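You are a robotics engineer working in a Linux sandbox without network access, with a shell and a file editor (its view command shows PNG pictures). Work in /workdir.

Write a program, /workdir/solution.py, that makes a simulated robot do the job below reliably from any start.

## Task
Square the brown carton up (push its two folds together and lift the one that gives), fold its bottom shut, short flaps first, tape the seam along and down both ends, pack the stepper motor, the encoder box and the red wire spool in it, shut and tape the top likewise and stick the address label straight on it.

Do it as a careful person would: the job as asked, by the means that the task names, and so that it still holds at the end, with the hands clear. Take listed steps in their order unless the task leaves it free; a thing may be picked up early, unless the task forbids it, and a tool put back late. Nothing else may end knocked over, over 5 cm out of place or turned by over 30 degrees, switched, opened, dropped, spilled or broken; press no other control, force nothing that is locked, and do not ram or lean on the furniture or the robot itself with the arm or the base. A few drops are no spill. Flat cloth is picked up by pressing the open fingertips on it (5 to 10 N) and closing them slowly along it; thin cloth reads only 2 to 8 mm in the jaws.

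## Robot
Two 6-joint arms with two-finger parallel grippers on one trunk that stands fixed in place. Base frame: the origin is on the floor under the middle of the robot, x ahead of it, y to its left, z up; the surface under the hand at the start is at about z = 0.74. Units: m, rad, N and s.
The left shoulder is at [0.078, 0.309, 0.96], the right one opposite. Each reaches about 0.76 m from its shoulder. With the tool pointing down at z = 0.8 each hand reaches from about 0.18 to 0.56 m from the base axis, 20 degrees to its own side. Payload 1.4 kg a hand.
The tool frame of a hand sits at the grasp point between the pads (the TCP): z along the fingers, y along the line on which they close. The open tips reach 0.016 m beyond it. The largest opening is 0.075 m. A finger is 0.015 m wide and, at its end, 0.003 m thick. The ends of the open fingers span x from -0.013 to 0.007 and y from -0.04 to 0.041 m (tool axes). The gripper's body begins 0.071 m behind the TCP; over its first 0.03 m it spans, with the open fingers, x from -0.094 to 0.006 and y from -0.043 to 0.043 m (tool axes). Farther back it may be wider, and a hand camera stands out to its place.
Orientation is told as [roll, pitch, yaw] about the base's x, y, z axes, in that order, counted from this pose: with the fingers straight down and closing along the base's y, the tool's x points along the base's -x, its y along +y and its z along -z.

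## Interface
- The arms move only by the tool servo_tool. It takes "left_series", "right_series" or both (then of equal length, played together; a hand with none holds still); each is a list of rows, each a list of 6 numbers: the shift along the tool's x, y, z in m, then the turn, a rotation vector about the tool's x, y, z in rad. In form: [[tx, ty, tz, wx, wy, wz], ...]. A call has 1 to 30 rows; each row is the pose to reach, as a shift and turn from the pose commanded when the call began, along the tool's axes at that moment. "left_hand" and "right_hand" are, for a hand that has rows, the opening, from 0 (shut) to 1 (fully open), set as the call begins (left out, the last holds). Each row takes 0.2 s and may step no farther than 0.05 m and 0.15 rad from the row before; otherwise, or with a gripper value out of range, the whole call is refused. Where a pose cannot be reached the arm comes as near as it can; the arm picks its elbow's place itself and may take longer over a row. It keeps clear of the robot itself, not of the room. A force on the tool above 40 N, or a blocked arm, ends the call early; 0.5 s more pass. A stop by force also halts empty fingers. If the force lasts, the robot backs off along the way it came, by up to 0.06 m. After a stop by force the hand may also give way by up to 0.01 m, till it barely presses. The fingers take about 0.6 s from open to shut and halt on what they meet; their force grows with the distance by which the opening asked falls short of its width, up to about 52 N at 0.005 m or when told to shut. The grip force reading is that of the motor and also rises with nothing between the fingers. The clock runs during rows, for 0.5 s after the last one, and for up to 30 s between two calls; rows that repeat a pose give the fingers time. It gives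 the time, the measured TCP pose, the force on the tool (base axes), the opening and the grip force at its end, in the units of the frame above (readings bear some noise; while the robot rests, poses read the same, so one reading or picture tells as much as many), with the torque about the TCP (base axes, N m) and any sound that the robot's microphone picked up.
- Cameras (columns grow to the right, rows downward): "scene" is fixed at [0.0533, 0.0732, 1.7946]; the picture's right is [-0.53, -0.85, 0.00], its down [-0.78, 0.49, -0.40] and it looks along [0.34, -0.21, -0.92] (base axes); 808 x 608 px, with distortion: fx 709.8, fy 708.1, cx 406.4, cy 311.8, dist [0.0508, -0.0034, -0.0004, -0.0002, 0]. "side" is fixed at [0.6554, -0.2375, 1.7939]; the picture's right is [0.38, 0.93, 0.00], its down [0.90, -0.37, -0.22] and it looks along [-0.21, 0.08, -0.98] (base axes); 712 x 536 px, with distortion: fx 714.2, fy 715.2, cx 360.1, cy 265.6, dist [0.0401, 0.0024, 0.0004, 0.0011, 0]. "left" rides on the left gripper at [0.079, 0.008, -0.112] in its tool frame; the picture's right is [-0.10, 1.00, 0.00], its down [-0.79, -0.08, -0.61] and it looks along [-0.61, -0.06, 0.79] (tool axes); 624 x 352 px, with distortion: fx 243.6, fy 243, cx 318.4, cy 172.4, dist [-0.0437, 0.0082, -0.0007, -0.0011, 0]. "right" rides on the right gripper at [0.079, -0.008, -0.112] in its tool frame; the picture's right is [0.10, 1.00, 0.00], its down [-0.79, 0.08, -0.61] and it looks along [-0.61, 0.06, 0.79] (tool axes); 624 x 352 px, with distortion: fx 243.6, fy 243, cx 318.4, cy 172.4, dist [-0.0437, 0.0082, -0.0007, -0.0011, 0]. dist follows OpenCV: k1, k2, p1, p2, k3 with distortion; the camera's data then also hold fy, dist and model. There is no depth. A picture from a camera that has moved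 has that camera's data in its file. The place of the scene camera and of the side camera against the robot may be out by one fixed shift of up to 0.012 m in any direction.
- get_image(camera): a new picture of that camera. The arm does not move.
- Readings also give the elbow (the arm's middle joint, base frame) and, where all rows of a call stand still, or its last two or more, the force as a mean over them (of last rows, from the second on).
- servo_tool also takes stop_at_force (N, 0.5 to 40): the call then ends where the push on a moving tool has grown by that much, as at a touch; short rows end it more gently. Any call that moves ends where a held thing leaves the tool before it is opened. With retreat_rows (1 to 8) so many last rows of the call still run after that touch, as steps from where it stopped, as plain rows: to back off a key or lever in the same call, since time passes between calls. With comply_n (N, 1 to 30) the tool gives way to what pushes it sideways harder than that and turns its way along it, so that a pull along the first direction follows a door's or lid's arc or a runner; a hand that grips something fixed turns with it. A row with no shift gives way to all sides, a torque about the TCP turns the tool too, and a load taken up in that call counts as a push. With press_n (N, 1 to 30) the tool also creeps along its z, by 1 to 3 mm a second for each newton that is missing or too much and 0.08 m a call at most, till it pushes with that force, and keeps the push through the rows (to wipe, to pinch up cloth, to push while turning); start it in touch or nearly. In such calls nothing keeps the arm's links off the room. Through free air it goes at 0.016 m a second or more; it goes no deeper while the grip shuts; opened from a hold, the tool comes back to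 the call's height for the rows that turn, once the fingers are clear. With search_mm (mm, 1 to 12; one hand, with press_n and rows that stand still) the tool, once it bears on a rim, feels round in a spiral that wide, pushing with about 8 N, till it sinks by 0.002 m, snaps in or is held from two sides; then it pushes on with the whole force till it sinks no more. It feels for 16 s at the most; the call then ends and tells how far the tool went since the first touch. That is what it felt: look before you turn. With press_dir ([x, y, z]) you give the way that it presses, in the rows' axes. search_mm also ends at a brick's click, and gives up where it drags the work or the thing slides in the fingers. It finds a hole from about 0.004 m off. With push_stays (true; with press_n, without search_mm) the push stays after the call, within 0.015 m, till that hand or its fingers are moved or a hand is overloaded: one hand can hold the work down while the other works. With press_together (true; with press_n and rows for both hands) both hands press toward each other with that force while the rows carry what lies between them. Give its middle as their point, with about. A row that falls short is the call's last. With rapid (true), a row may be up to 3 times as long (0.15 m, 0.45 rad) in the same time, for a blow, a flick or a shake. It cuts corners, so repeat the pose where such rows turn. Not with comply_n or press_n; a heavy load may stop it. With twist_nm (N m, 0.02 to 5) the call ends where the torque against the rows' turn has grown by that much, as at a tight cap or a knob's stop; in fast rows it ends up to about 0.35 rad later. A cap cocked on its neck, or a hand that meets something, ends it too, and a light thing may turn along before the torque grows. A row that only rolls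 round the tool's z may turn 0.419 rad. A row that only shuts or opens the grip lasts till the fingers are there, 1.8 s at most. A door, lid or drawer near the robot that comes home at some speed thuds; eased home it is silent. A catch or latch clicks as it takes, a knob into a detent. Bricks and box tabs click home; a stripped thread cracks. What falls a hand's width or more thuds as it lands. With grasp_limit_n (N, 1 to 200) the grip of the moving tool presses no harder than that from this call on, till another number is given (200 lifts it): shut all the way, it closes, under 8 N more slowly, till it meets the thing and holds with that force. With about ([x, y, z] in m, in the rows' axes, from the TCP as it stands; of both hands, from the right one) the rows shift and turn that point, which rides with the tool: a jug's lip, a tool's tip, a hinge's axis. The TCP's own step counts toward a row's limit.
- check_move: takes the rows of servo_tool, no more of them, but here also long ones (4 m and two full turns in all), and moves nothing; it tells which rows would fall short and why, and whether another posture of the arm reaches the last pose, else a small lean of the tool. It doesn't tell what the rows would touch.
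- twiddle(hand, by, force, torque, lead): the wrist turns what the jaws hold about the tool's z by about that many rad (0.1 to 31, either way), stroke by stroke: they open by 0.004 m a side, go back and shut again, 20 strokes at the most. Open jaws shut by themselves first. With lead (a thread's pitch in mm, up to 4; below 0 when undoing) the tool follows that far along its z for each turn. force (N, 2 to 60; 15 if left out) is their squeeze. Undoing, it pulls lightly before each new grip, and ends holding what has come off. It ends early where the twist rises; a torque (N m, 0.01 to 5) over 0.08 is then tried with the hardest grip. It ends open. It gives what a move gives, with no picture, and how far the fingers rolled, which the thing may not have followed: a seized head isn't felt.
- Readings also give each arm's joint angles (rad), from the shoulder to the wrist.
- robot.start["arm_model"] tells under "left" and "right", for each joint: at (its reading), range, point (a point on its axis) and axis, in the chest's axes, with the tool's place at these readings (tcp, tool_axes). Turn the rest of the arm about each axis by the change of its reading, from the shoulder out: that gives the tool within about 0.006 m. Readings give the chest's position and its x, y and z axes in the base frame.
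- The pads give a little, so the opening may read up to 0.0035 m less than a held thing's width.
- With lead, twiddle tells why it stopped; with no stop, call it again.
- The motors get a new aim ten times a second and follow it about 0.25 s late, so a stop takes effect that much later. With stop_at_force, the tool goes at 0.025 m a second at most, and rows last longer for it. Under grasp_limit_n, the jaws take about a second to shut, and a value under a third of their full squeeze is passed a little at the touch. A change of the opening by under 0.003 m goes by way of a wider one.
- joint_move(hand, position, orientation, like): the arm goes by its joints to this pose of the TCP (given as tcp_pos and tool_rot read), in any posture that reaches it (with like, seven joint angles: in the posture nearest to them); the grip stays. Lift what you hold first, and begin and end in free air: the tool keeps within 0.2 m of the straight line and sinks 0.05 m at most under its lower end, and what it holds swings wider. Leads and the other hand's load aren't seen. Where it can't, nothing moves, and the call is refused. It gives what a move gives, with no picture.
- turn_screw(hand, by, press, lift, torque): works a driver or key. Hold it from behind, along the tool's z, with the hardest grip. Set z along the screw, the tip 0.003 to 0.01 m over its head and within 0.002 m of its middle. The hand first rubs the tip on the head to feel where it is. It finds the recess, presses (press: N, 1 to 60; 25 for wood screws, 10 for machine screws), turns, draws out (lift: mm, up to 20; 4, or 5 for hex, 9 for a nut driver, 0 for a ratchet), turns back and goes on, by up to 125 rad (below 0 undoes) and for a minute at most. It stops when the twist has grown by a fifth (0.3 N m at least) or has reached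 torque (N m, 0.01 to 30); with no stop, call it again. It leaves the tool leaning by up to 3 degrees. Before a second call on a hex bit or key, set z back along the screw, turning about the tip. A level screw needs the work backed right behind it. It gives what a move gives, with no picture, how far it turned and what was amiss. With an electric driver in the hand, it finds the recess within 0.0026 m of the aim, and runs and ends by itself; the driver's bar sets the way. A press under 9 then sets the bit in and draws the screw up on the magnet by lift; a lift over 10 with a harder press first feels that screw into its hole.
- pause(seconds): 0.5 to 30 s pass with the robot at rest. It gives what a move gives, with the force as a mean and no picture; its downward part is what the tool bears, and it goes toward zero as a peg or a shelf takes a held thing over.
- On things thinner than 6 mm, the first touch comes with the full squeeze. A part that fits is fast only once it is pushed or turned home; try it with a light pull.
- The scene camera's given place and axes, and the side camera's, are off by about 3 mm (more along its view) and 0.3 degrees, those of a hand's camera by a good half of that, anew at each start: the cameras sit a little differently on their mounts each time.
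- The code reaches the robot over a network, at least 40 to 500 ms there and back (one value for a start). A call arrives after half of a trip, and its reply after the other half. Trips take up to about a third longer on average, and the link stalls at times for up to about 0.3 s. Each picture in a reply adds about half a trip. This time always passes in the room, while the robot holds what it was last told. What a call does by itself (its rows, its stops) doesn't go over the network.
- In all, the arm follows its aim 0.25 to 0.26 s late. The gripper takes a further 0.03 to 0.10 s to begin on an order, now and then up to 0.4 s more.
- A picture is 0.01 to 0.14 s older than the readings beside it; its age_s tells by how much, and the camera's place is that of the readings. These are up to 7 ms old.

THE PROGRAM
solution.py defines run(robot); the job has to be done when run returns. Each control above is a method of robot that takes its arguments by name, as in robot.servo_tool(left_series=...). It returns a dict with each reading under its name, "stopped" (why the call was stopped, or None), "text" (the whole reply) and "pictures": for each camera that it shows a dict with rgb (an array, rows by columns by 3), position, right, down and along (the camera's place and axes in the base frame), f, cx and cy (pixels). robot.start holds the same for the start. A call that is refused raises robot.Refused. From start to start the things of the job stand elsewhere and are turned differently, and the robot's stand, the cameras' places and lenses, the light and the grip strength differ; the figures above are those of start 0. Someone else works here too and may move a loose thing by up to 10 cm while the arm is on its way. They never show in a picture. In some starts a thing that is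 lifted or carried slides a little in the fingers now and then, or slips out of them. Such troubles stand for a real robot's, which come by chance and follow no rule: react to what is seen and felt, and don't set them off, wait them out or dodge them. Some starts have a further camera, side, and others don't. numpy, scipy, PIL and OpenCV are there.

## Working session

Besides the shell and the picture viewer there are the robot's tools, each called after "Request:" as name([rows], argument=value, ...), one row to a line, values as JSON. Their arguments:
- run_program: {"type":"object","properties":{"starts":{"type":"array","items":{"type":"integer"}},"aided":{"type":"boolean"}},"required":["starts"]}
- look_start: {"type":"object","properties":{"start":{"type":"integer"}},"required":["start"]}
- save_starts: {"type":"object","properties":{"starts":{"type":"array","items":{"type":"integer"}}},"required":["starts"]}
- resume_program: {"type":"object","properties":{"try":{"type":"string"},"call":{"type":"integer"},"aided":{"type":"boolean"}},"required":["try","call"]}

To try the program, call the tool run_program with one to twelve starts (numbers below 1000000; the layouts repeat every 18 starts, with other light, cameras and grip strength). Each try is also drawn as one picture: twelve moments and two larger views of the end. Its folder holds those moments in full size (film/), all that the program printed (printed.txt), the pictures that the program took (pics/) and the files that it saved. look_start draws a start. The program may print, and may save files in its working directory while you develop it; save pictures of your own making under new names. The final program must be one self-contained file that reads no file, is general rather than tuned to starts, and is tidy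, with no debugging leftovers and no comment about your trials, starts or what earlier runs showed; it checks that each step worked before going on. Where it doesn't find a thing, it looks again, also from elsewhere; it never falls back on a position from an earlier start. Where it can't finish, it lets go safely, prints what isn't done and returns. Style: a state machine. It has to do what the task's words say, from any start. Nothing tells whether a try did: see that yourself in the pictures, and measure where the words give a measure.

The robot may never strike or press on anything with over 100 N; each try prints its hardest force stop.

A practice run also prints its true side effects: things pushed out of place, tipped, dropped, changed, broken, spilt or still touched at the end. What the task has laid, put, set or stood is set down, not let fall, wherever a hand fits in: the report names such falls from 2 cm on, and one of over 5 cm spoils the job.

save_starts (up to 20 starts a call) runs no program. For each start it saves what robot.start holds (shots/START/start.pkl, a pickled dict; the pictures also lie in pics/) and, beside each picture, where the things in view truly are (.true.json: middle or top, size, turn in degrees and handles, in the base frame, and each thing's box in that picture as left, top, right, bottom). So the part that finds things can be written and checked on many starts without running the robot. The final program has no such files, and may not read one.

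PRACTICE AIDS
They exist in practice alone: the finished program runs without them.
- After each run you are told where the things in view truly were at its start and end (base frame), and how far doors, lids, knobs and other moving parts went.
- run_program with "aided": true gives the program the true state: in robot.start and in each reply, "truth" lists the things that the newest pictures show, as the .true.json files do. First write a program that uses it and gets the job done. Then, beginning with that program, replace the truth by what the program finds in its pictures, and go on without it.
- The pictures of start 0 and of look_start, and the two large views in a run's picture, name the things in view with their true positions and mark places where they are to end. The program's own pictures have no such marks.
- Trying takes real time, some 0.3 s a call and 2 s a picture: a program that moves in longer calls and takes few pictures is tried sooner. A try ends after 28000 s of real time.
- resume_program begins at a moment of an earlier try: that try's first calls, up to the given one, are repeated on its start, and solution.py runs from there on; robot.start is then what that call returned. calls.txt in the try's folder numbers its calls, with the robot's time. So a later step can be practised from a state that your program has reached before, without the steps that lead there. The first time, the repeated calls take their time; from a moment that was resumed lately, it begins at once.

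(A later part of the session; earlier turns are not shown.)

```bash
cd /workdir && wc -l src/*.py && grep -n "def \|^class " src/job.py
```

```text
   167 src/base0.py
   148 src/bot.py
    80 src/carton.py
   119 src/dev.py
   235 src/find.py
  1189 src/job.py
   212 src/kin.py
   121 src/plan.py
   251 src/see.py
  2522 total
9:class Bench:
12:    def __init__(self, robot):
18:    def limb(self, side, opening=None):
22:    def boxes(self, but=()):
27:    def obstacles(self, side=None, but=()):
32:    def travel(self, side, goal, opening=None, but=(), speed=0.22):
43:    def park(self, *sides):
49:    def look(self, side, target, distances, slope=30, bearing=None):
63:    def shoot(self, camera):
66:    def overview(self, turn):
79:    def free_cells(self, margin, but=()):
86:    def locate(self, name, views):
99:    def accept(self, name, fit):
108:    def sight(self, name, sides, distances):
117:    def sight_item(self, name):
132:    def examine(self, guesses=None, sides=SIDES, folds=0.1):
139:        def best(guesses):
157:    def flaps_may_be(self, *folds):
161:    def top_colours(self, T, xs, ys):
173:    def stance_seen(self):
183:    def seam_taped(self):
195:    def fallen_in(self):
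205:    def trace(self, name, fit):
228:def grasps(name):
239:def place_of(T):
243:def load_of(name, grasp):
249:def gun_at(S, roller, lean):
255:def label_spot(carton, side):
260:def label_way(carton, side, grasp):
270:class Job(Bench):
273:    def __init__(self, robot):
279:    def work(self, state='survey'):
283:    def step(self, state):
296:    def recover(self):
318:    def give_up(self, state):
329:    def survey(self):
334:    def flat_spot(self):
341:    def work_spot(self, yaw=90):
344:    def wanted_room(self):
355:    def spare_room(self, name):
358:    def make_room(self):
367:    def clear_away(self, name):
375:    def give_room(self, name):
377:        def apart(carton, but):
391:    def set_aside(self, name, least):
410:    def slots(self, name, carton):
423:    def endings(self, side, name, goals):
435:    def choose_grasp(self, side, name, place, endings, boxes, ways=None):
448:    def shift(self, name, goals, least=-1.0):
467:    def raised(self, side, T, height, middle=None):
474:    def find_from_above(self, side, name, T):
487:    def take(self, side, name, T, grasp):
505:    def grip_squarely(self, side, name, twist):
519:    def put(self, side, goal, height=0.06, middle=None):
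541:    def let_go(self, side, opening, height=0.06, middle=None):
546:    def align(self):
580:    def both_to(self, goals, openings):
582:        def room(side):
591:    def backstop(self, F, reach, tilt):
596:    def touch_table(self, poses):
606:    def raise_fold(self):
624:        def push(angle, force, lift=1.0):
629:        def span():
651:    def both(self, steps, speed, **options):
654:    def square_up(self):
667:        def corner(degrees, tilt, right=0.0, up=0.0):
675:        def press(degrees, push, down, right=0.0):
699:    def end_grasp(self, side, path, offset, spins):
713:    def carry(self, stance, place):
730:        def hold(k, off, force=0.0, shift=0.0):
748:    def bring(self, yaw):
758:    def stand_up(self):
772:    def on_short_flap(self, side, face, folds, tilts):
781:    def fold_short(self):
802:    def on_lid(self, x, y, z, force=0.0, tilt=46, turn=10):
807:    def fold_long(self):
818:        def pin(side, roll, opening, y, force=0.0, out=0.0, up=0.0):
824:        def pins(**where):
848:    def fold_far(self):
872:    def turn(self):
879:    def at_gun(self, poses):
885:    def sight_gun(self):
892:    def take_gun(self):
900:    def tape(self):
907:        def aim(x, z, lean, fx=0, fz=0):
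911:        def roll(free, *points, speed=0.05, rest=0):
970:    def beside_seam(self, S, grasp):
985:    def return_gun(self):
989:    def check_seam(self):
1002:    def lay_gun(self):
1006:    def flare(self):
1024:    def pack(self):
1049:    def label_grasp(self, carton):
1057:    def take_label(self):
1089:    def pinch(self):
1094:    def on_label(self, xs, boxes):
1102:    def pin_label(self, tips, x):
1110:    def stick_label(self):
1144:    def press_label(self):
1160:    def check_label(self):
1174:    def tidy(self):
1183:    def best(self, side, tip, Rs, opening=0.0):
```

```bash
cd /workdir && sed -n 1,330p src/job.py
```

```text
UNKNOWN = [box(frame([.65, -.2, .7]), .5, 1, .125), box(frame([.85, -.25, .9]), .3, .35, .11)]
# Postures (degrees) from which the hands' cameras cover the table.
SURVEY = {'right': [(29, 1, 91, 75, 34, -105), (6, 25, 100, 41, 54, -96), (-1, -18, 114, 74, 5, -25), (-51, 7, 125, 40, -63, 93)],
          'left': [(4, 13, 115, 47, 54, -97), (-21, 5, 86, 79, 11, 10), (-53, -3, 100, 62, -24, 95), (-48, 38, 60, 75, -44, 78)]}


class Bench:
    """What is known of the table, and the ways of moving over it and looking at it."""

    def __init__(self, robot):
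        self.bot = Bot(robot)
        self.eyes = Eyes(self.bot)
        self.places, self.carton, self.examined, self.views = {}, None, None, []
        self.front = self.left = None

    def limb(self, side, opening=None):
        held = self.bot.holding.get(side)
        return Limb(self.bot.arm[side], self.bot.opening(side) if opening is None else opening, load_of(*held) if held else NO_LOAD)

    def boxes(self, but=()):
        but = [*but, *(held.name for held in self.bot.holding.values())]
        boxes = [b for name, place in self.places.items() if name not in but for b in boxes_of(name, place)]
        return boxes + (self.carton.boxes() if self.carton and CARTON not in but else [])

    def obstacles(self, side=None, but=()):
        """All that is in the way of one arm, or of both."""
        boxes = TRUNK + [TABLE_TOP] + (self.boxes(but) if self.places else UNKNOWN)
        return boxes + ([self.limb(OTHER[side]).body(self.bot.angles(OTHER[side]))] if side else [])

    def travel(self, side, goal, opening=None, but=(), speed=0.22):
        """Through free air to a pose."""
        bot = self.bot
        q, room = bot.arm[side].solve(goal)
        if room < -0.1:
            raise Trouble('a pose is out of reach')
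        bot.retune(side)
        limb = self.limb(side, max(bot.opening(side), opening or 0))
        way = limb.route(bot.angles(side), bot.arm[side].within(q), self.obstacles(side, but))
        bot.swing({side: way}, speed, grips=None if opening is None else {side: opening})

    def park(self, *sides):
        for side in sides:
            spot = tip_at(V(.27, .5 * OUT[side], .98), tilted(rad(25) * OUT[side], rad(25)))
            if gap(self.bot.pose(side), spot)[0] > 0.04:
                self.travel(side, spot)

    def look(self, side, target, distances, slope=30, bearing=None):
        """A picture of the target by this hand's camera, at about that slope to the vertical and towards that bearing."""
        bot = self.bot
        poses = np.concatenate([self.eyes.vantage(side, target, ANY_WAY, d) for d in distances])
        ray = target - (poses @ self.eyes.mount[side])[:, :3, 3]
        amiss = (np.arccos(-ray[:, 2] / np.linalg.norm(ray, axis=1)) - rad(slope)) ** 2
        if bearing is not None:
            amiss += 0.25 * wrap(np.arctan2(ray[:, 1], ray[:, 0]) - bearing) ** 2
        keep = np.argsort(amiss)[:len(amiss) // 3]
        q, mark = self.limb(side).rate(poses[keep], self.obstacles(side), False)
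        far = 0.1 * ((q - bot.angles(side)) ** 2).sum(1)
        self.travel(side, poses[keep[np.argmin(6 * (1 - mark) ** 2 + 4 * amiss[keep] + far)]])
        return self.shoot(side)

    def shoot(self, camera):
        return self.eyes.shoot(camera)

    def overview(self, turn):
        """Pictures of the whole table, with the arms turned by so many degrees from their usual postures."""
        self.park('left')
        views = []
        for side in ('right', 'left'):
            for posture in SURVEY[side]:
                self.travel(side, self.bot.arm[side].pose(np.radians(posture + V(turn, 0, 0, 0, 0, 0))), 0.0)
                views.append(self.shoot(side))
            if side == 'right':
                self.park(side)
                views += [self.shoot(camera) for camera in self.eyes.fixed]
        return views

    def free_cells(self, margin, but=()):
        """The cells of the map that lie on the table and this far from all things."""
        points = np.dstack([MAP, np.full(MAP.shape[:2], TABLE + 0.02)])
        inside = (MAP[..., 0] > self.front + margin) & (MAP[..., 1] < self.left - margin) & (MAP[..., 1] > self.places[GUN][1] - 0.12)
        inside &= (MAP - self.places[LEAFLET][:2]) @ level(self.places[LEAFLET][2])[:2] < 0.1
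        return inside & (distances(points, [(T, half + 0.03 * EZ) for T, half in self.boxes(but)]) > margin)

    def locate(self, name, views):
        """Finds a thing in these views, at its place or near it; tells how far it was from there."""
        known = self.places[name]
        views = without(views, solids(self.carton.boxes()) if self.carton else [])
        fit = self.eyes.fit(views, [model_of(name, known)], (20, 14, 10, 6, 4, 3))
        if fit.share < SURE:
            period = math.pi if name == FLAT else 2 * math.pi
            yaws = [yaw for yaw in KINDS[name].yaws if name == GUN or abs(wrap(rad(yaw) - known[2], period)) < 0.7]
            place = search(views, KINDS[name].patches, yaws, self.free_cells(0.0, [name]) & cells_near(known, 0.15))[0]
            place[2] = known[2] + wrap(place[2] - known[2], period)
            fit = max(fit, refine(self.eyes, name, views, place, (20, 14, 10, 6, 4, 3)), key=lambda f: f.share)
        return self.accept(name, fit)

    def accept(self, name, fit):
        """Takes a thing's place from a fit, if that is good enough; tells how far it is from the old one."""
        self.trace(name, fit)
        if fit.share < LIKELY:
            return None
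        self.eyes.learn(fit)
        known, self.places[name] = self.places[name], fit.numbers
        return norm(fit.numbers[:2] - known[:2])

    def sight(self, name, sides, distances):
        """Looks at a thing from near by; where it isn't found, from farther off and from elsewhere."""
        for slope, more in ((30, 0), (15, .1), (45, .06)):
            target = on_table(*self.places[name], .02)[:3, 3]
            moved = self.locate(name, [self.look(side, target, np.add(distances, more), slope) for side in sides])
            if moved is not None:
                return moved
        raise Trouble('the %s is not to be seen' % name)

    def sight_item(self, name):
        """Looks at an item and its neighbours from more and more sides, and ever farther round its place; tells if it was found."""
        target, views = on_table(*self.places[name], .02)[:3, 3], []
        for turn, distance in ((-50, .27), (50, .27), (0, .36), (120, .33), (-120, .33)):
            view = self.look('left', target, (distance, distance + .04), 30, heading(target - self.bot.arm['left'].base) + rad(turn))
            views += without([view], solids(self.boxes(ITEMS)))
            if len(views) > 1:
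                areas = {item: self.free_cells(0.0, ITEMS) & cells_near(self.places[item], 0.075 * len(views)) for item in ITEMS if item in self.places}
                fits = find_items(self.eyes, views, areas)
                self.note('items', {n[:3]: round(f.share, 2) for n, f in fits.items()})
                self.places.update({item: fit.numbers for item, fit in fits.items() if fit.share > SURE})
                if name in fits:
                    return self.accept(name, fits[name]) is not None
        return False

    def examine(self, guesses=None, sides=SIDES, folds=0.1):
        """Looks at the carton and keeps the one of these guesses that fits best, put right."""
        if not guesses and self.carton is self.examined:
            return
        guesses = guesses or [self.carton]
        spread = [.02, .02, .12, .2 if guesses[0].slack() else .05] + [folds] * 4

        def best(guesses):
            return max(((self.eyes.fit(views, [g.model(spread)], (30, 20, 14, 10, 6, 4)), g) for g in guesses), key=lambda pair: pair[0].share)
        for slope, bearing, more, enough in ((45, 60, 0, 0.7), (30, 90, .04, 0.66), (55, 30, .04, 0.58)):
            target = self.carton.pose()[:3, 3]
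            views = [self.look(side, target, (.36 + more, .4 + more), slope, -OUT[side] * rad(bearing)) for side in sides]
            for shifts in ([(0, 0, 0)], [(x, y, 0) for x in (-.06, 0, .06) for y in (-.06, 0, .06)] + [(0, 0, .35), (0, 0, -.35)]):
                fit, guess = best([guess.changed(place=guess.numbers[:3] + shift) for guess in guesses for shift in shifts])
                if fit.share < 0.85:
                    rivals = [g.changed(place=fit.numbers[:3]) for g in guesses if g.stance == guess.stance and len(guesses) > 1]
                    fit, guess = best([guess._replace(numbers=fit.numbers)] + rivals)
                self.trace(CARTON, fit)
                if fit.share >= enough:
                    self.eyes.learn(fit)
                    self.carton = self.examined = guess._replace(numbers=fit.numbers)
                    self.views = views
                    return
        raise Trouble('the carton is not to be made out')

    def flaps_may_be(self, *folds):
        """Guesses of the carton with its flaps at these folds (degrees); none, if it has just been examined."""
        return [self.carton.changed(folds=np.radians(fold)) for fold in folds if self.carton is not self.examined]

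    def top_colours(self, T, xs, ys):
        """On a grid over the carton's top T, and for each of its last views: what that shows, and the warmth and shade there."""
        points = apply(T, np.dstack(np.meshgrid(xs, ys, [0], indexing='ij')))
        for again in (False, True):
            if again:
                self.views.append(self.look('left', T[:3, 3], (.27, .31), 15))
            hidden, warm, shade = (np.array([sample(getattr(view, name), view.project(points)[0]) for view in self.views])
                                   for name in ('hidden', 'warm', 'shade'))
            if (hidden == 0).any(0).mean() > 0.95:
                break
        return hidden == 0, warm, shade

    def stance_seen(self):
        """The outline of the half sealed carton is alike in all stances; but on top there is the tape, the dark inside, or a plain wall."""
        top = on_table(*self.carton.turned(STANDING).numbers[:3], WALL + FLAP)
        seen, warm, shade = self.top_colours(top, np.linspace(-0.085, 0.085, 15), np.linspace(-0.06, 0.06, 11))
        light, middle, dark = np.percentile(shade[seen], (10, 50, 85))
        self.note('top', seen.any(0).mean(), (warm[seen] > TAPE_WARMTH).mean(), light, middle, dark)
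        if (seen & (warm > TAPE_WARMTH)).any(0)[:, 4:7].mean() > 0.6 and middle < 0.6:
            return UPENDED
        return STANDING if dark - light > 0.45 or middle > 0.7 else LYING

    def seam_taped(self):
        """Whether tape is to be seen on both sides of the seam, all along it; what glints in one view may show in another."""
        lid = self.carton.lid()
        for bearing in (None, 0, -120):
            if bearing is not None:
                self.views.append(self.look('left', lid[:3, 3], (.27, .31), 30, rad(bearing)))
            seen, warm, _ = self.top_colours(lid, np.linspace(-0.098, 0.098, 20), (-0.008, 0.008))
            self.note('seam', seen.any(0).sum(), np.sort(100 * (seen * warm).max(0), None).astype(int)[::4].tolist())
            if (seen.any(0) & ~(seen & (warm > TAPE_WARMTH)).any(0)).sum() < 3:
                return True
        return False

    def fallen_in(self):
        """Where in the carton something lies that was not set down there, if anywhere."""
        floor = self.carton.floor()
        views = [self.look('left', floor[:3, 3], (.38, .42), 10, rad(bearing)) for bearing in (-90, 0)]
        views = without(views, solids([box(floor @ P @ T, *half + 0.006) for item, P in self.packed.items() for T, half in KINDS[item].parts]))
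        inside = distances(np.dstack([MAP, np.full(MAP.shape[:2], TABLE)]), [box(floor, LONG, SHORT, 1)]) < -0.018
        place, score = search(views, [(like_thing, .03, 0, 0, .02, .02, 0)], [0], inside)
        self.note('inside', score, apply(inv(floor), V(*place[:2], TABLE)))
        return frame(apply(inv(floor), V(*place[:2], floor[2, 3]))) if score > 0.5 else None

    def trace(self, name, fit):
        pass


TAPE_WARMTH = 0.74
Held = namedtuple('Held', 'name grasp')
Goals = namedtuple('Goals', 'poses marks boxes height middle', defaults=(0.06, None))
# How the flaps spring back (degrees) after each step of the folding.
FLARED, SHORT_IN, NEAR_IN, AJAR = (-40, 0, -40, 0), (70, 0, 70, 0), (83, 0, 87, 42), (87, 52, 87, 52)
Grasp = namedtuple('Grasp', 'pose grasp goal mark')
WIDTH = {MOTOR: 0.042, ENCODER: 0.048, SPOOL: 0.05, GUN: 0.022}
# Turned by so many degrees, a thing is the same to the hand.
ALIKE = {MOTOR: 90, ENCODER: 180, SPOOL: 10, GUN: 360}
# In the tape gun's frame: its roller, its centre of gravity, and the pose of the hand that works it.
ROLLER, GUN_CENTRE, GUN_WEIGHT = V(.141, -.0495, .029), V(.01, 0, .029), 4.2
GUN_GRASP = frame([-.06, -.017, .023], axes_zy(Ry(rad(-20)) @ -EZ, -EY))
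# How far the roller's axis is from the inner face of the board that it rolls on.
RIDE = 0.012 + BOARD
# Poses of the hand on the label's free end, in the feeder's frame; the plainest come first.
LABEL_GRASPS = frame([.046, 0, .075], orientations((180, 168, 192, 156, 204, 144, 216), (75, 70, 65), (90, -90)))


@lru_cache(None)
def grasps(name):
    """Poses of the hand on a thing, in the thing's frame; for each the ways to come at it, square or somewhat askew; and their costs."""
    askew = [(0, 0)] if name in (SPOOL, GUN) else [(twist, lean) for twist in (0, -10, 10, -20, 20) for lean in (0, -12, 12)]
    ways = [(yaw + twist, lean, 0.005 * abs(twist) + 0.012 * abs(lean)) for twist, lean in askew for yaw in range(0, 360, ALIKE[name])]
    p = GUN_GRASP[:3, 3] if name == GUN else V(0, 0, 2 * KINDS[name].parts[0][1][2] - 0.01)
    found = [(frame(p, tilted(0, rad(tilt))), [frame(p, Rz(rad(yaw)) @ Rx(rad(lean)) @ tilted(0, rad(tilt))) for yaw, lean, _ in ways],
              [cost + 0.004 * max(tilt - 32, 0) + 0.001 * max(-tilt, 0) for _, _, cost in ways])
             for tilt in (-36, -32, -28, -24, -16, -8, -4, 0, 4, 8, 12, 16, 20, 24, 28, 32, 36, 40, 44, 48, 52)]
    return [np.array(column) for column in zip(*found)]


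def place_of(T):
    return V(*T[:2, 3], heading(T[:3, 0]))


def load_of(name, grasp):
    """A thing in the hand, as balls."""
    parts = KINDS[name].parts[name == LABEL:]
    return np.array([(*apply(inv(grasp) @ T, [x, 0, 0]), max(half[1:]) + 0.004) for T, half in parts for x in {half[1] - half[0], half[0] - half[1]}])


def gun_at(S, roller, lean):
    """The gun's pose with its roller at this point of the frame S, and its handle leaning so many degrees over the x axis."""
    R = Ry(rad(180 - lean)) @ Rx(-math.pi / 2)
    return S @ frame(roller - R @ ROLLER, R)


def label_spot(carton, side):
    """The label's place on the carton, on this side of the seam."""
    return carton.lid() @ frame([0.025, 0.04 * side, 0])


def label_way(carton, side, grasp):
    """The poses in which a hand with this grasp, or a stack of such, lays the label and then leaves it."""
    R = Ry(rad(-17)) @ grasp[..., :3, :3]
    return np.array([label_spot(carton, side) @ frame([x, 0, z], R) for x, z in ((.03, .07), (.035, .035), (.046, .014), (.086, .014), (.11, .075))])


MOST_VISITS = {'make_room': 12, 'align': 40, 'raise_fold': 16, 'square_up': 10, 'fold_long': 12, 'pack': 24, 'turn': 18}
AGAIN_FROM = {'raise_fold': 'align', 'fold_far': 'fold_long', 'tape': 'turn', 'return_gun': 'check_seam', 'stick_label': 'press_label'}


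class Job(Bench):
    """The state machine: each state is a method that does one step, checks it and names the next state."""

    def __init__(self, robot):
        super().__init__(robot)
        self.visits = Counter()
        self.gun_home, self.gun_lost, self.laid_whole = None, False, False
        self.packed, self.doubts, self.label_side, self.empty_pinch = {}, [], 1, None

    def work(self, state='survey'):
        while state:
            state = self.step(state)

    def step(self, state):
        """Runs one state and names the next; after trouble, that is the state from which to try again."""
        self.visits[state] += 1
        if self.visits[state] > MOST_VISITS.get(state, 8):
            self.give_up(state)
            return None
        try:
            return getattr(self, state)()
        except Trouble as why:
            print('%s: %s' % (state, why))
            self.recover()
            return AGAIN_FROM.get(state, state)

    def recover(self):
        """Draws the hands back, sets down what they still hold, and notes where a lost thing must have fallen."""
        bot, self.examined = self.bot, None
        for _ in range(3):
            try:
                lost = {side: held for side, held in bot.holding.items() if held.name in WIDTH and bot.opening(side) < 0.6 * WIDTH[held.name]}
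                for side, (name, grasp) in lost.items():
                    self.places[name] = place_of(bot.pose(side) @ inv(grasp))
                    self.gun_lost |= name == GUN
                    del bot.holding[side]
                bot.move({s: [T, self.raised(s, shifted(T, -0.02 * T[:3, 2]), 0.05)] for s in SIDES for T in [bot.pose(s)]}, 0.12)
                self.park(*(side for side in SIDES if side not in bot.holding))
                for side, (name, _) in list(bot.holding.items()):
                    if name == GUN:
                        self.lay_gun()
                    elif name in ITEMS:
                        self.put(side, on_table(*self.places[name]))
                self.park(*SIDES)
                return
            except Trouble as why:
                print('drawing back: %s' % why)

    def give_up(self, state):
        """Lets go of what the hands may still hold, low over a free spot of the table, and tells what is left undone."""
        self.recover()
        for side, (name, grasp) in list(self.bot.holding.items()):
            far = np.linalg.norm(MAP - self.bot.arm[side].base[:2] - [0.35, 0], axis=-1)
            spot = MAP.reshape(-1, 2)[(far + ~self.free_cells(0.07)).argmin()]
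            with suppress(Trouble):
                self.travel(side, (on_table(*spot, math.pi, -0.035) if name == LABEL else on_table(*spot, 0, 0.005)) @ grasp)
                self.let_go(side, OPEN)
        print('Not done: the step "%s", and all that follows it.' % state.replace('_', ' '))

    def survey(self):
        self.places, self.front, self.left = take_stock(self.eyes, self.overview((0, 8, -8, 4, -4)[(self.visits['survey'] - 1) % 5]))
```

```bash
cd /workdir && sed -n 695,1048p src/job.py; sed -n 1172,1189p src/job.py
```

```text
        self.note('free')
        self.carton = self.carton.changed(place=[*F[:2, 3], heading(along)], shear=0)
        return 'square_up'

    def end_grasp(self, side, path, offset, spins):
        """The poses in which a hand's closed tips best bear on its end of the carton along the path, and their mark."""
        out, askew = OUT[side] * EX, Rz(heading(path[4][:3, 0]))
        slants = [(rad(slant), V(0, math.cos(a), math.sin(a))) for slant in range(15, 46 if spins.any() else 66, 10) for a in np.radians(range(0, 360, 15))]
        Rs = np.array([axes_zy(d * math.sin(s) - out * math.cos(s), np.cross(out, d)) @ Rz(rad(roll)) for s, d in slants for roll in range(0, 360, 20)])
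        ways = np.array([tip_at(apply(T, (LONG + BOARD + 0.004) * out + offset), askew @ Rs @ Rz(-OUT[side] * spin)) for T, spin in zip(path, spins)])
        limb, boxes = self.limb(side, 0), self.obstacles(None, [CARTON])
        q, mark = limb.rate(ways[0], boxes + self.carton.boxes())
        for poses in [shifted(ways[k], 0.035 * path[k][:3, :3] @ out) for k in (0, -1)] + list(ways[1:]):
            ok = mark > -0.3
            mark[ok] = np.minimum(mark[ok], limb.rate(poses[ok], boxes, False)[1])
        best = np.argmax(np.minimum(mark, 0.7) - Rs[:, :, 2] @ out - 0.02 * ((q - self.bot.angles(side)) ** 2).sum(1))
        return ways[:, best], mark[best]

    def carry(self, stance, place):
        """Takes the carton by its ends between both hands and brings it to this stance and place; tells if they had room for that.

        To tip it over, they take it on the near side, so that its weight turns it, and they spin along.
        As long as no flap holds it square, they bear somewhat askew, so that their squeeze squares it."""
        bot, start, shear, shares = self.bot, self.carton, self.carton.numbers[3], np.r_[np.linspace(0, 1, 9), 1]
        steps = [start._replace(stance=start.stance + t * (stance - start.stance)).changed(place=start.numbers[:3] + t * (place - start.numbers[:3]), shear=0)
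                 for t in shares]
        tipped = stance != start.stance
        offset = tipped * (V(0, -0.002, 0.03) if start.stance == LYING else V(0, -0.032, 0.008))
        askew = start.slack() * (0.008 - (0.02 if shear < 0 else 0.045) * shear)
        path = [shifted(step.pose(), 0, 0, 0.027 * (tipped and 0 < k < 9)) for k, step in enumerate(steps)]
        ways, marks = zip(*(self.end_grasp(side, path, offset + OUT[side] * askew * EY, (stance - start.stance) * shares) for side in SIDES))
        self.note('carry', *['%s %.2f' % (describe(w[0]), m) for w, m in zip(ways, marks)])
        if min(marks) < -0.1:
            return False

        def hold(k, off, force=0.0, shift=0.0):
            line = unit(tip_of(ways[0][k]) - tip_of(ways[1][k]))
            return {s: bot.arm[s].loaded(shifted(way[k], off * OUT[s] * path[k][:3, 0] + shift), force * (0.1 * tipped * EZ - OUT[s] * line))
                    for s, way in zip(SIDES, ways)}
        clear = 0.028 + 0.04 * abs(shear)
        self.both_to(hold(0, clear), dict.fromkeys(SIDES, 0.0))
        bot.settle(hold(0, clear))
        self.both([hold(0, 0), hold(0, -0.003, 5)], 0.04)
        self.note('squeezed')
        self.both([hold(k, -0.003, 5) for k in range(1, 9)], 0.12)
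        lack = np.mean([(way[8] - bot.pose(s))[:3, 3] for s, way in zip(SIDES, ways)], 0)
        self.note('carried', lack)
        shift = lack.clip(-0.015, 0.015) - 0.005 * tipped * EZ
        self.both([hold(-1, -0.003, 5, shift), hold(-1, 0, 0, shift), hold(-1, 0.03, 0, shift)], 0.05)
        self.carton = steps[-1]
        self.note('released')
        return True

    def bring(self, yaw):
        """Slides the standing carton to the work spot and squares it, unless it stands so; tells whether it had to."""
        spot = self.work_spot(yaw)
        leeway = V(0.016, 0.025, rad(4), rad(7 if self.carton.slack() else 90)) * (1 + 0.4 * self.visits['bring'])
        astray = (abs(self.carton.numbers[:4] - [*spot, rad(2)]) > leeway).any()
        self.visits['bring'] = astray * (self.visits['bring'] + 1)
        if astray and not self.carry(STANDING, spot):
            raise Trouble('the hands have no room to take the carton')
        return astray

    def stand_up(self):
        """Turns the carton so that its open end is up."""
        if self.doubts:
            self.examine(self.doubts)
            if self.carton.sealed:
                self.carton = self.carton.turned(self.stance_seen())
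            self.doubts = []
        if self.carton.stance == STANDING:
            return 'flare' if self.carton.sealed else 'fold_short'
        self.doubts = [self.carton] + [self.carton._replace(stance=stance).changed(place=self.work_spot()) for stance in (LYING, STANDING)]
        if not any(self.carry(self.carton.stance + tip, self.work_spot()) for tip in (math.pi / 2, 0)):
            raise Trouble('the hands have no room to take the carton')
        return 'stand_up'

    def on_short_flap(self, side, face, folds, tilts):
        """A hand's closed tips on the outer (1) or inner (-1) face of the short flap on its side, at these folds."""
        bearing = heading(-self.carton.hinge(END[side], 0)[:3, 0])
        strokes = [[tip_at(apply(self.carton.hinge(END[side], rad(fold)), [0.005 * face, 0, 0.058 - 0.003 * face]), tilted(bearing + OUT[side] * rad(turn), rad(tilt)))
                    for fold, tilt in zip(folds, tilts)] for turn in (15, 5, 25, -5, 35, 45, 55)]
        marks = [min(self.limb(side, 0).rate([shifted(way[0], 0, 0, 0.05 * (face < 0))] + way, TRUNK)[1].min(), 0.7) for way in strokes]
        self.note(side, describe(strokes[np.argmax(marks)][0]), max(marks))
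        return strokes[np.argmax(marks)]

    def fold_short(self):
        """Folds both short flaps far down into the carton, so that they stay well inclined."""
        bot = self.bot
        self.examine()
        if self.bring(90):
            return 'fold_short'
        self.carton = self.carton.changed(shear=0)
        folds = np.linspace(*((-75, 140) if self.carton.sealed else (-35, 160)), 9)
        ways = {s: self.on_short_flap(s, 1, folds, np.interp(folds, (0, 90, 135), (60, 44, 29))) for s in SIDES}
        self.both_to({s: ways[s][0] for s in SIDES}, dict.fromkeys(SIDES, 0.0))
        bot.settle({s: ways[s][0] for s in SIDES})
        bot.move({s: ways[s][1:] for s in SIDES}, 0.1, rest=2)
        self.note('short')
        bot.move({s: ways[s][-3:3:-1] + [shifted(ways[s][np.argmin(abs(folds))], 0, 0, 0.03)] for s in SIDES}, 0.13)
        folded = self.carton = self.carton.changed(folds=np.radians(SHORT_IN))
        self.examine()
        if (abs(self.carton.numbers - folded.numbers)[:4] < [0.025, 0.025, rad(12), rad(8)]).all():
            return 'fold_long'
        self.carton = self.carton.changed(folds=0)
        return 'fold_short'

    def on_lid(self, x, y, z, force=0.0, tilt=46, turn=10):
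        """The left fingertips over the carton's rim, pressing down with this force."""
        S = self.carton.rim()
        return self.bot.arm['left'].loaded(tip_at(apply(S, [x, y, z]), S[:3, :3] @ tilted(math.pi + rad(turn), rad(tilt))), -force * EZ)

    def fold_long(self):
        """Pins the short flaps down, folds the near flap over them and then the far one."""
        bot = self.bot
        self.examine(self.flaps_may_be(SHORT_IN, NEAR_IN, AJAR))
        if self.carton.folded():
            return 'turn'
        if self.bring(88):
            return 'fold_long'
        # An empty carton slides away a little while the near flap is first bent.
        S, grip_y = self.carton.rim(), 0.025 if self.carton.sealed or self.carton.numbers[7] > rad(20) else 0.016

        def pin(side, roll, opening, y, force=0.0, out=0.0, up=0.0):
            """A finger's edge across the rim at one end; rolled, the other finger closes on the near flap."""
            R = S[:3, :3] @ tilted(math.pi * (side == 'left') + OUT[side] * rad(8 + 280 * out * (side == 'right')), rad(62), -OUT[side] * rad(roll))
            edge = V(0.007, OUT[side] * (opening / 2 + 0.005), -0.009)
            return bot.arm[side].loaded(frame(apply(S, [OUT[side] * (LONG + 0.003 + out), y, up]) - R @ edge, R), -force * EZ, edge)

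        def pins(**where):
            return {'left': pin('left', 0, 0, -0.035, **where), 'right': pin('right', 15, OPEN, 0.03, **where)}
        self.note('pins', *[describe(T) + '%.2f' % bot.arm[s].solve(T)[1] for s, T in pins().items()], describe(pin('right', 90, .04, .02)) + '%.2f' % bot.arm['right'].solve(pin('right', 90, .04, .02, 12))[1], bot.arm['left'].solve(self.on_lid(.02, .025, .006, 13))[1])
        self.both_to(pins(out=0.07, up=0.04), {'left': 0.0, 'right': OPEN})
        self.both([pins(out=0.04, up=0.033), pins(up=0.025), pins(), pins(force=12)], 0.08, rest=1)
        self.note('pinned', *[(bot.pose(side) - T)[:3, 3] for side, T in pins().items()])
        if any((bot.pose(side) - T)[2, 3] < -0.022 for side, T in pins().items()):
            raise Trouble('a finger has missed the rim')
        for roll, opening, y in ((45, OPEN, .03), (70, .065, .025), (85, .05, .02), (90, .04, .02)):
            bot.move({'right': pin('right', roll, opening, y, 12)}, 0.1, grips={'right': opening}, rest=1)
        self.note('claw')
        bot.move({'left': [pins()['left'], pins(out=0.01, up=0.07)['left'], self.on_lid(.06, .02, .07), self.on_lid(.02, grip_y, .05)]}, 0.15)
        bot.move({'left': [self.on_lid(.02, grip_y, .028), self.on_lid(.02, grip_y, .028, 6)]}, 0.1, rest=1)
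        self.note('left on')
        bot.move({'right': pin('right', 90, .065, .02, 2)}, 0.1, grips={'right': .065}, rest=1)
        bot.move({'right': [pin('right', 90, .065, .02, out=out, up=up) for out, up in ((0.008, 0.012), (0.03, 0.028), (0.08, 0.045))]}, 0.06)
        self.note('out')
        bot.move({'left': [self.on_lid(.02, grip_y, .006, 6), self.on_lid(.02, grip_y, .006, 11)]}, 0.1, rest=1)
        self.note('flat', apply(inv(S), tip_of(bot.pose('left'))))
        if abs(apply(inv(S), tip_of(bot.pose('left')))[2] - 0.002) > 0.011:
            raise Trouble('the near flap has not come down')
        self.carton = self.carton.changed(folds=np.radians([90, 0, 90, 90]))
        return 'fold_far'

    def fold_far(self):
        """The right fingers reach over the far flap's edge and draw it down, while the left ones hold the near flap."""
        bot, angles, stations = self.bot, (0, 20, 40, 60, 80, 90), []
        self.examine(sides=['right'])
        if self.carton.numbers[7] < rad(78) or abs(apply(inv(self.carton.rim()), tip_of(bot.pose('left')))[1] - 0.03) > 0.03:
            raise Trouble('the near flap is not held flat')
        Rs = Rz(self.carton.numbers[2]) @ orientations(range(-110, -49, 10), (50, 55, 60), (-20, 0, 20))
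        for a in angles:
            H = self.carton.hinge(FAR_SIDE, rad(a))
            dip = np.minimum(np.arctan2(-Rs[:, :, 2] @ H[:3, 2], Rs[:, :, 2] @ H[:3, 0]) % (2 * math.pi), math.pi / 2)
            tips = np.stack([.007 * np.sin(dip) + .022 * np.cos(dip), 0 * dip - .045, FLAP + .007 * np.cos(dip) - .022 * np.sin(dip)], -1)
            stations.append((tip_at(apply(H, tips), Rs), self.obstacles('right', [CARTON]) + self.carton.changed(folds=np.radians([90, a, 90, 90])).boxes()))
        way = self.limb('right', 0).chain(stations)
        self.note('far', describe(way[0]), describe(way[-1]))
        self.travel('right', shifted(way[0], 0, 0, 0.03), 0.0)
        bot.move({'right': [way[0]] + [bot.arm['right'].loaded(T, force * (T[:3, 0] if a < 70 else -EZ), (0, 0, -0.005))
                                       for T, a, force in zip(way, angles, (7, 7, 6, 6, 7, 10))]}, 0.07, rest=1)
        self.note('far flat')
        bot.move({'left': [self.on_lid(.02, .025, .006), self.on_lid(.04, .04, .08)]}, 0.1)
        bot.move({'right': way[:2:-1] + [shifted(way[3], 0, 0, 0.04)]}, 0.12)
        self.note('free')
        self.carton = self.carton.changed(folds=np.radians(AJAR))
        return 'turn'

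    def turn(self):
        """Turns the carton so that the tape gun can be led along its seam."""
        self.examine(self.flaps_may_be(90, AJAR, NEAR_IN, SHORT_IN))
        if not self.carton.folded():
            return 'fold_long'
        return 'turn' if self.bring(86 + 100 * self.work_spot()[0]) else 'take_gun'

    def at_gun(self, poses):
        """The number of the first of these poses that the right hand can come down to."""
        marks = np.min([self.limb('right', OPEN).rate(shifted(np.array(poses), 0, 0, z), TRUNK)[1] for z in (0, 0.06)], 0)
        self.note('gun ()', marks.max(), np.argmax(np.minimum(marks, 0.3) - 0.004 * np.arange(len(marks))))
        return np.argmax(np.minimum(marks, 0.3) - 0.004 * np.arange(len(marks)))

    def sight_gun(self):
        """Where someone else has moved the tape gun, that is its place from now on."""
        before = self.places[GUN]
        if self.sight(GUN, ['right'], (0.27, 0.3)) > 0.04 and not self.gun_lost:
            self.gun_home = self.gun_home + self.places[GUN] - before
        self.gun_lost = False

    def take_gun(self):
        """The hand comes at the handle as nearly square as it can reach; the gun turns to suit it as the jaws shut."""
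        self.sight_gun()
        T = on_table(*self.places[GUN]) @ GUN_GRASP
        poses = [frame(T[:3, 3], Rz(rad(turn)) @ T[:3, :3]) for turn in sorted(range(-24, 27, 2), key=abs)]
        self.take('right', GUN, poses[self.at_gun(poses)], GUN_GRASP)
        return 'tape'

    def tape(self):
        """Rolls tape up the right end, along the seam and down the left end, and cuts it; the left hand holds the carton."""
        bot, grasp, self.laid_whole = self.bot, self.bot.holding['right'].grasp, False
        end, low = LONG + RIDE, -0.048
        # What the touches show of the roller's reading, and what the aim has to add for the friction in the arm.
        zero, trim = np.zeros(3), np.zeros(3)

        def aim(x, z, lean, fx=0, fz=0):
            T = gun_at(S, V(x, 0, z) + zero + trim, lean) @ grasp
            return bot.arm['right'].loaded(T, np.array([GUN_WEIGHT * EZ, S[:3, :3] @ V(fx, 0, fz)]), apply(inv(grasp), [GUN_CENTRE, ROLLER]))

        def roll(free, *points, speed=0.05, rest=0):
            """Through these points; along the free axes the roller is then steered back to its way."""
            bot.move({'right': [aim(*point) for point in points]}, speed, rest=rest)
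            place = apply(inv(S) @ bot.pose('right') @ inv(grasp), ROLLER) - zero
            trim[:] = np.clip(trim + 0.5 * (V(points[-1][0], 0, points[-1][1]) - place), -0.025, 0.025) * [axis in free for axis in 'xyz']
            self.roller_note(S, place, points[-1])
            return place
        self.examine([self.carton], ['left'])
        S = self.carton.rim()
        self.travel('right', aim(-end - 0.05, low + 0.01, 86), speed=0.16)
        roll('yz', (-end - 0.03, low, 86), speed=0.08)
        self.travel('left', self.on_lid(.01, 0, .08, turn=0), OPEN)
        bot.move({'left': [self.on_lid(.01, 0, .035, turn=0), self.on_lid(.01, 0, .012, 8, turn=0)]}, 0.1)
        bot.move({'left': self.on_lid(.01, 0, .008, 14, turn=0)}, 0.1, grips={'left': 0.045}, rest=1)
        self.note('held')
        if abs(apply(inv(S), tip_of(bot.pose('left')))[2]) > 0.02:
            raise Trouble('the flaps do not lie flat')
        bot.listen()
        zero[0] = roll('yz', (-end + 0.005, low, 86), (-end + 0.005, low, 86, 5), rest=2)[0] + end
        roll('yz', (-end, -0.03, 86, 5))
        first = bot.listen().replace('snap', '')
        roll('yz', (-end, -0.012, 86, 5))
        # Pressed against the edge, the roller would leap far over it and break the tape; so it steps over it.
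        roll('xy', (-end, -0.003, 86, 5), (-end, 0, 86), (-end, RIDE + 0.012, 86))
        first += bot.listen()
        roll('xy', (-0.103, RIDE + 0.012, 85))
        roll('xy', (-0.103, RIDE, 84), (-0.103, RIDE, 84, 0, -7), rest=1)
        zero[2] = roll('xy', (-0.07, RIDE, 80, 0, -10))[2] - RIDE
        hold = self.beside_seam(S, grasp)
        bot.move({'left': [self.on_lid(.01, 0, .01, turn=0), self.on_lid(.05, -.02, .03, turn=0)]}, 0.15)
        bot.swing({'left': [bot.arm['left'].solve(shifted(hold, 0, 0, 0.02))[0]]}, grips={'left': 0.0})
        bot.move({'left': [hold, bot.arm['left'].loaded(hold, -16 * EZ)]}, 0.1)
        self.note('beside')
        for x, lean in ((-0.02, 75), (0.02, 66), (0.06, 55), (0.09, 46)):
            roll('xy', (x, RIDE, lean, 0, -9))
        roll('xy', (0.1, RIDE, 42, 0, -4))
        for step in range(8):
            z = roll('xy', (0.108 + 0.004 * step, RIDE - 0.002 * step, 36, 0, -2.5), speed=0.04)[2]
            if z < 0:
                break
        trim[0] = 0
        along = bot.listen()
        for z in (min(z, -0.012), -0.03):
            roll('yz', (end, z, 28, -6), speed=0.04)
        last = bot.listen()
        for z in (-0.04, low):
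            roll('yz', (end, z, 28, -6), speed=0.04)
        last += bot.listen().replace('snap', '')
        for lean in (42, 52, 62, 72, 82):
            roll('yz', (end, low + 0.003, lean, -3), speed=0.08)
            if 'snap' in bot.listen():
                break
        # The tape rips as it comes off the roll, every few centimetres, and snaps where it parts.
        self.laid_whole = 'rip' in first and along.count('rip') > 4 and 'rip' in last and 'snap' not in first + along + last
        self.note('taped', [(part.count('rip'), part.count('snap')) for part in (first, along, last)], lean)
        roll('', (0.17, -0.045, 50), (0.17, 0.08, 60), (-0.1, 0.08, 80), (-0.2, 0.06, 80), speed=0.15)
        bot.move({'left': [hold, shifted(hold, 0, 0, 0.04)]})
        return 'return_gun'

    def beside_seam(self, S, grasp):
        """A pose of the left fingertips on the far flap that leaves the gun and its arm their way."""
        way = [gun_at(S, V(x, 0, z), lean) @ grasp for x, z, lean in (
            (-.06, RIDE, 80), (.02, RIDE, 66), (.1, RIDE, 44), (.125, 0, 40), (.125, -.055, 40), (.135, -.05, 70))]
        postures = self.bot.arm['right'].solve(np.array(way))[0]
        boxes = [self.limb('right').body(q) for q in postures] + self.obstacles(None, [CARTON]) + self.carton.changed(folds=math.pi / 2).boxes()
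        Rs = orientations(range(-150, -40, 10), range(40, 76, 7), range(-120, 121, 15))
        limb, poses = self.limb('left', 0), np.concatenate([tip_at(apply(S, [x, -.059, .0045]), Rs) for x in (.06, .085)])
        q, mark = limb.rate(poses, boxes)
        # The robot keeps its arms well apart by itself, and would cut the stroke short for that.
        apart = limb.clearance(q, [Limb(self.bot.arm['right']).body(posture) for posture in postures]).min(1)
        best = np.argmax(np.minimum(mark, 0.6) + 20 * np.minimum(apart, 0.095) - 0.02 * ((q - self.bot.angles('left')) ** 2).sum(1))
        self.note('beside', describe(poses[best]), mark[best], apart[best], self.bot.arm['right'].solve(np.array(way))[1].min())
        return poses[best]

    def return_gun(self):
        self.lay_gun()
        return 'check_seam'

    def check_seam(self):
        self.examine([self.carton.changed(folds=np.radians(folds)) for folds in (90, AJAR, (90, 90, 90, 52))])
        if not (self.laid_whole and self.seam_taped()):
            if self.visits['tape'] < 5 or min(self.carton.numbers[5::2]) < rad(78):
                return 'turn'
            print('Not done: the tape may still have a gap.')
        self.carton = self.carton.changed(folds=math.pi / 2)
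        self.visits.clear()
        if self.carton.sealed:
            return 'take_label'
        self.carton = Carton(UPENDED, True, np.r_[self.carton.numbers[:3], np.zeros(5)])
        return 'stand_up'

    def lay_gun(self):
        goals = [on_table(*self.gun_home + [0, 0, rad(turn)]) for turn in sorted(range(-24, 27, 2), key=abs)]
        self.put('right', goals[self.at_gun([goal @ self.bot.holding['right'].grasp for goal in goals])])

    def flare(self):
        """Bends the short flaps outward, so that a hand has room to reach in."""
        bot = self.bot
        self.examine()
        if self.bring(90):
            return 'flare'
        folds = 40, 10, -20, -45, -70, -90
        ways = {s: self.on_short_flap(s, -1, folds, (32, 32, 32, 32, 28, 24)) for s in SIDES}
        self.both_to({s: shifted(ways[s][0], 0, 0, 0.05) for s in SIDES}, dict.fromkeys(SIDES, 0.0))
        forces = (0, 0), (0, 0), (1.5, 0), (2, 2), (1, 4), (0, 4.5)
        bot.move({s: [bot.arm[s].loaded(T, out * OUT[s] * self.carton.pose()[:3, 0] - down * EZ) for T, (out, down) in zip(ways[s], forces)]
                  for s in SIDES}, 0.1, rest=2)
        self.note('flared')
        bot.move({s: ways[s][-2:1:-1] + [shifted(ways[s][1], 0, 0, 0.045)] for s in SIDES}, 0.13)
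        self.carton = self.carton.changed(folds=np.radians(FLARED))
        self.examine(folds=0.25)
        return 'pack' if max(self.carton.numbers[4::2]) < rad(-22) else 'flare'

    def pack(self):
        """Puts the next item in; one that lies badly for that is first set nearer."""
        waiting = [name for name in ITEMS if name not in self.packed]
        if not waiting:
            self.fallen_in()  # DEV
            return 'fold_short'
        self.examine()
        name, floor = waiting[0], self.carton.floor()
        if not self.sight_item(name):
            inside = self.fallen_in()
            if inside is None:
                raise Trouble('the %s is not to be seen' % name)
            self.packed[name] = inside
            del self.places[name]
        elif self.spare_room(name) < 0:
            self.clear_away(name)
        elif self.bring(90):
            pass
        elif self.shift(name, self.slots(name, self.carton), 0.7 - 0.35 * self.visits[name]):
            self.packed[name] = inv(floor) @ on_table(*self.places.pop(name), floor[2, 3] - TABLE)
        else:
            self.visits[name] += 1
            self.clear_away(name)
        return 'pack'

        return 'tidy'

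    def tidy(self):
        """Turns the tape gun back to how it lay, and takes the hands away."""
        self.sight_gun()
        off = self.places[GUN] - self.gun_home
        if norm(off[:2]) > 0.025 or abs(wrap(off[2])) > rad(14):
            self.shift(GUN, Goals(on_table(*self.gun_home)[None], V(1), self.obstacles(None, [GUN])))
            return 'tidy'
        self.park(*SIDES)

    def best(self, side, tip, Rs, opening=0.0):
        """Of the poses with these tool axes and the fingertips there, the first that suits the arm well."""
        poses = tip_at(tip, np.array(Rs))
        marks = self.limb(side, opening).rate(poses, self.obstacles(None, [FLAT, CARTON]))[1]
        best = np.argmax(np.minimum(marks, 0.6) - 0.02 * np.arange(len(marks)))
        self.note('best', describe(poses[best]), marks[best])
        return poses[best]
```

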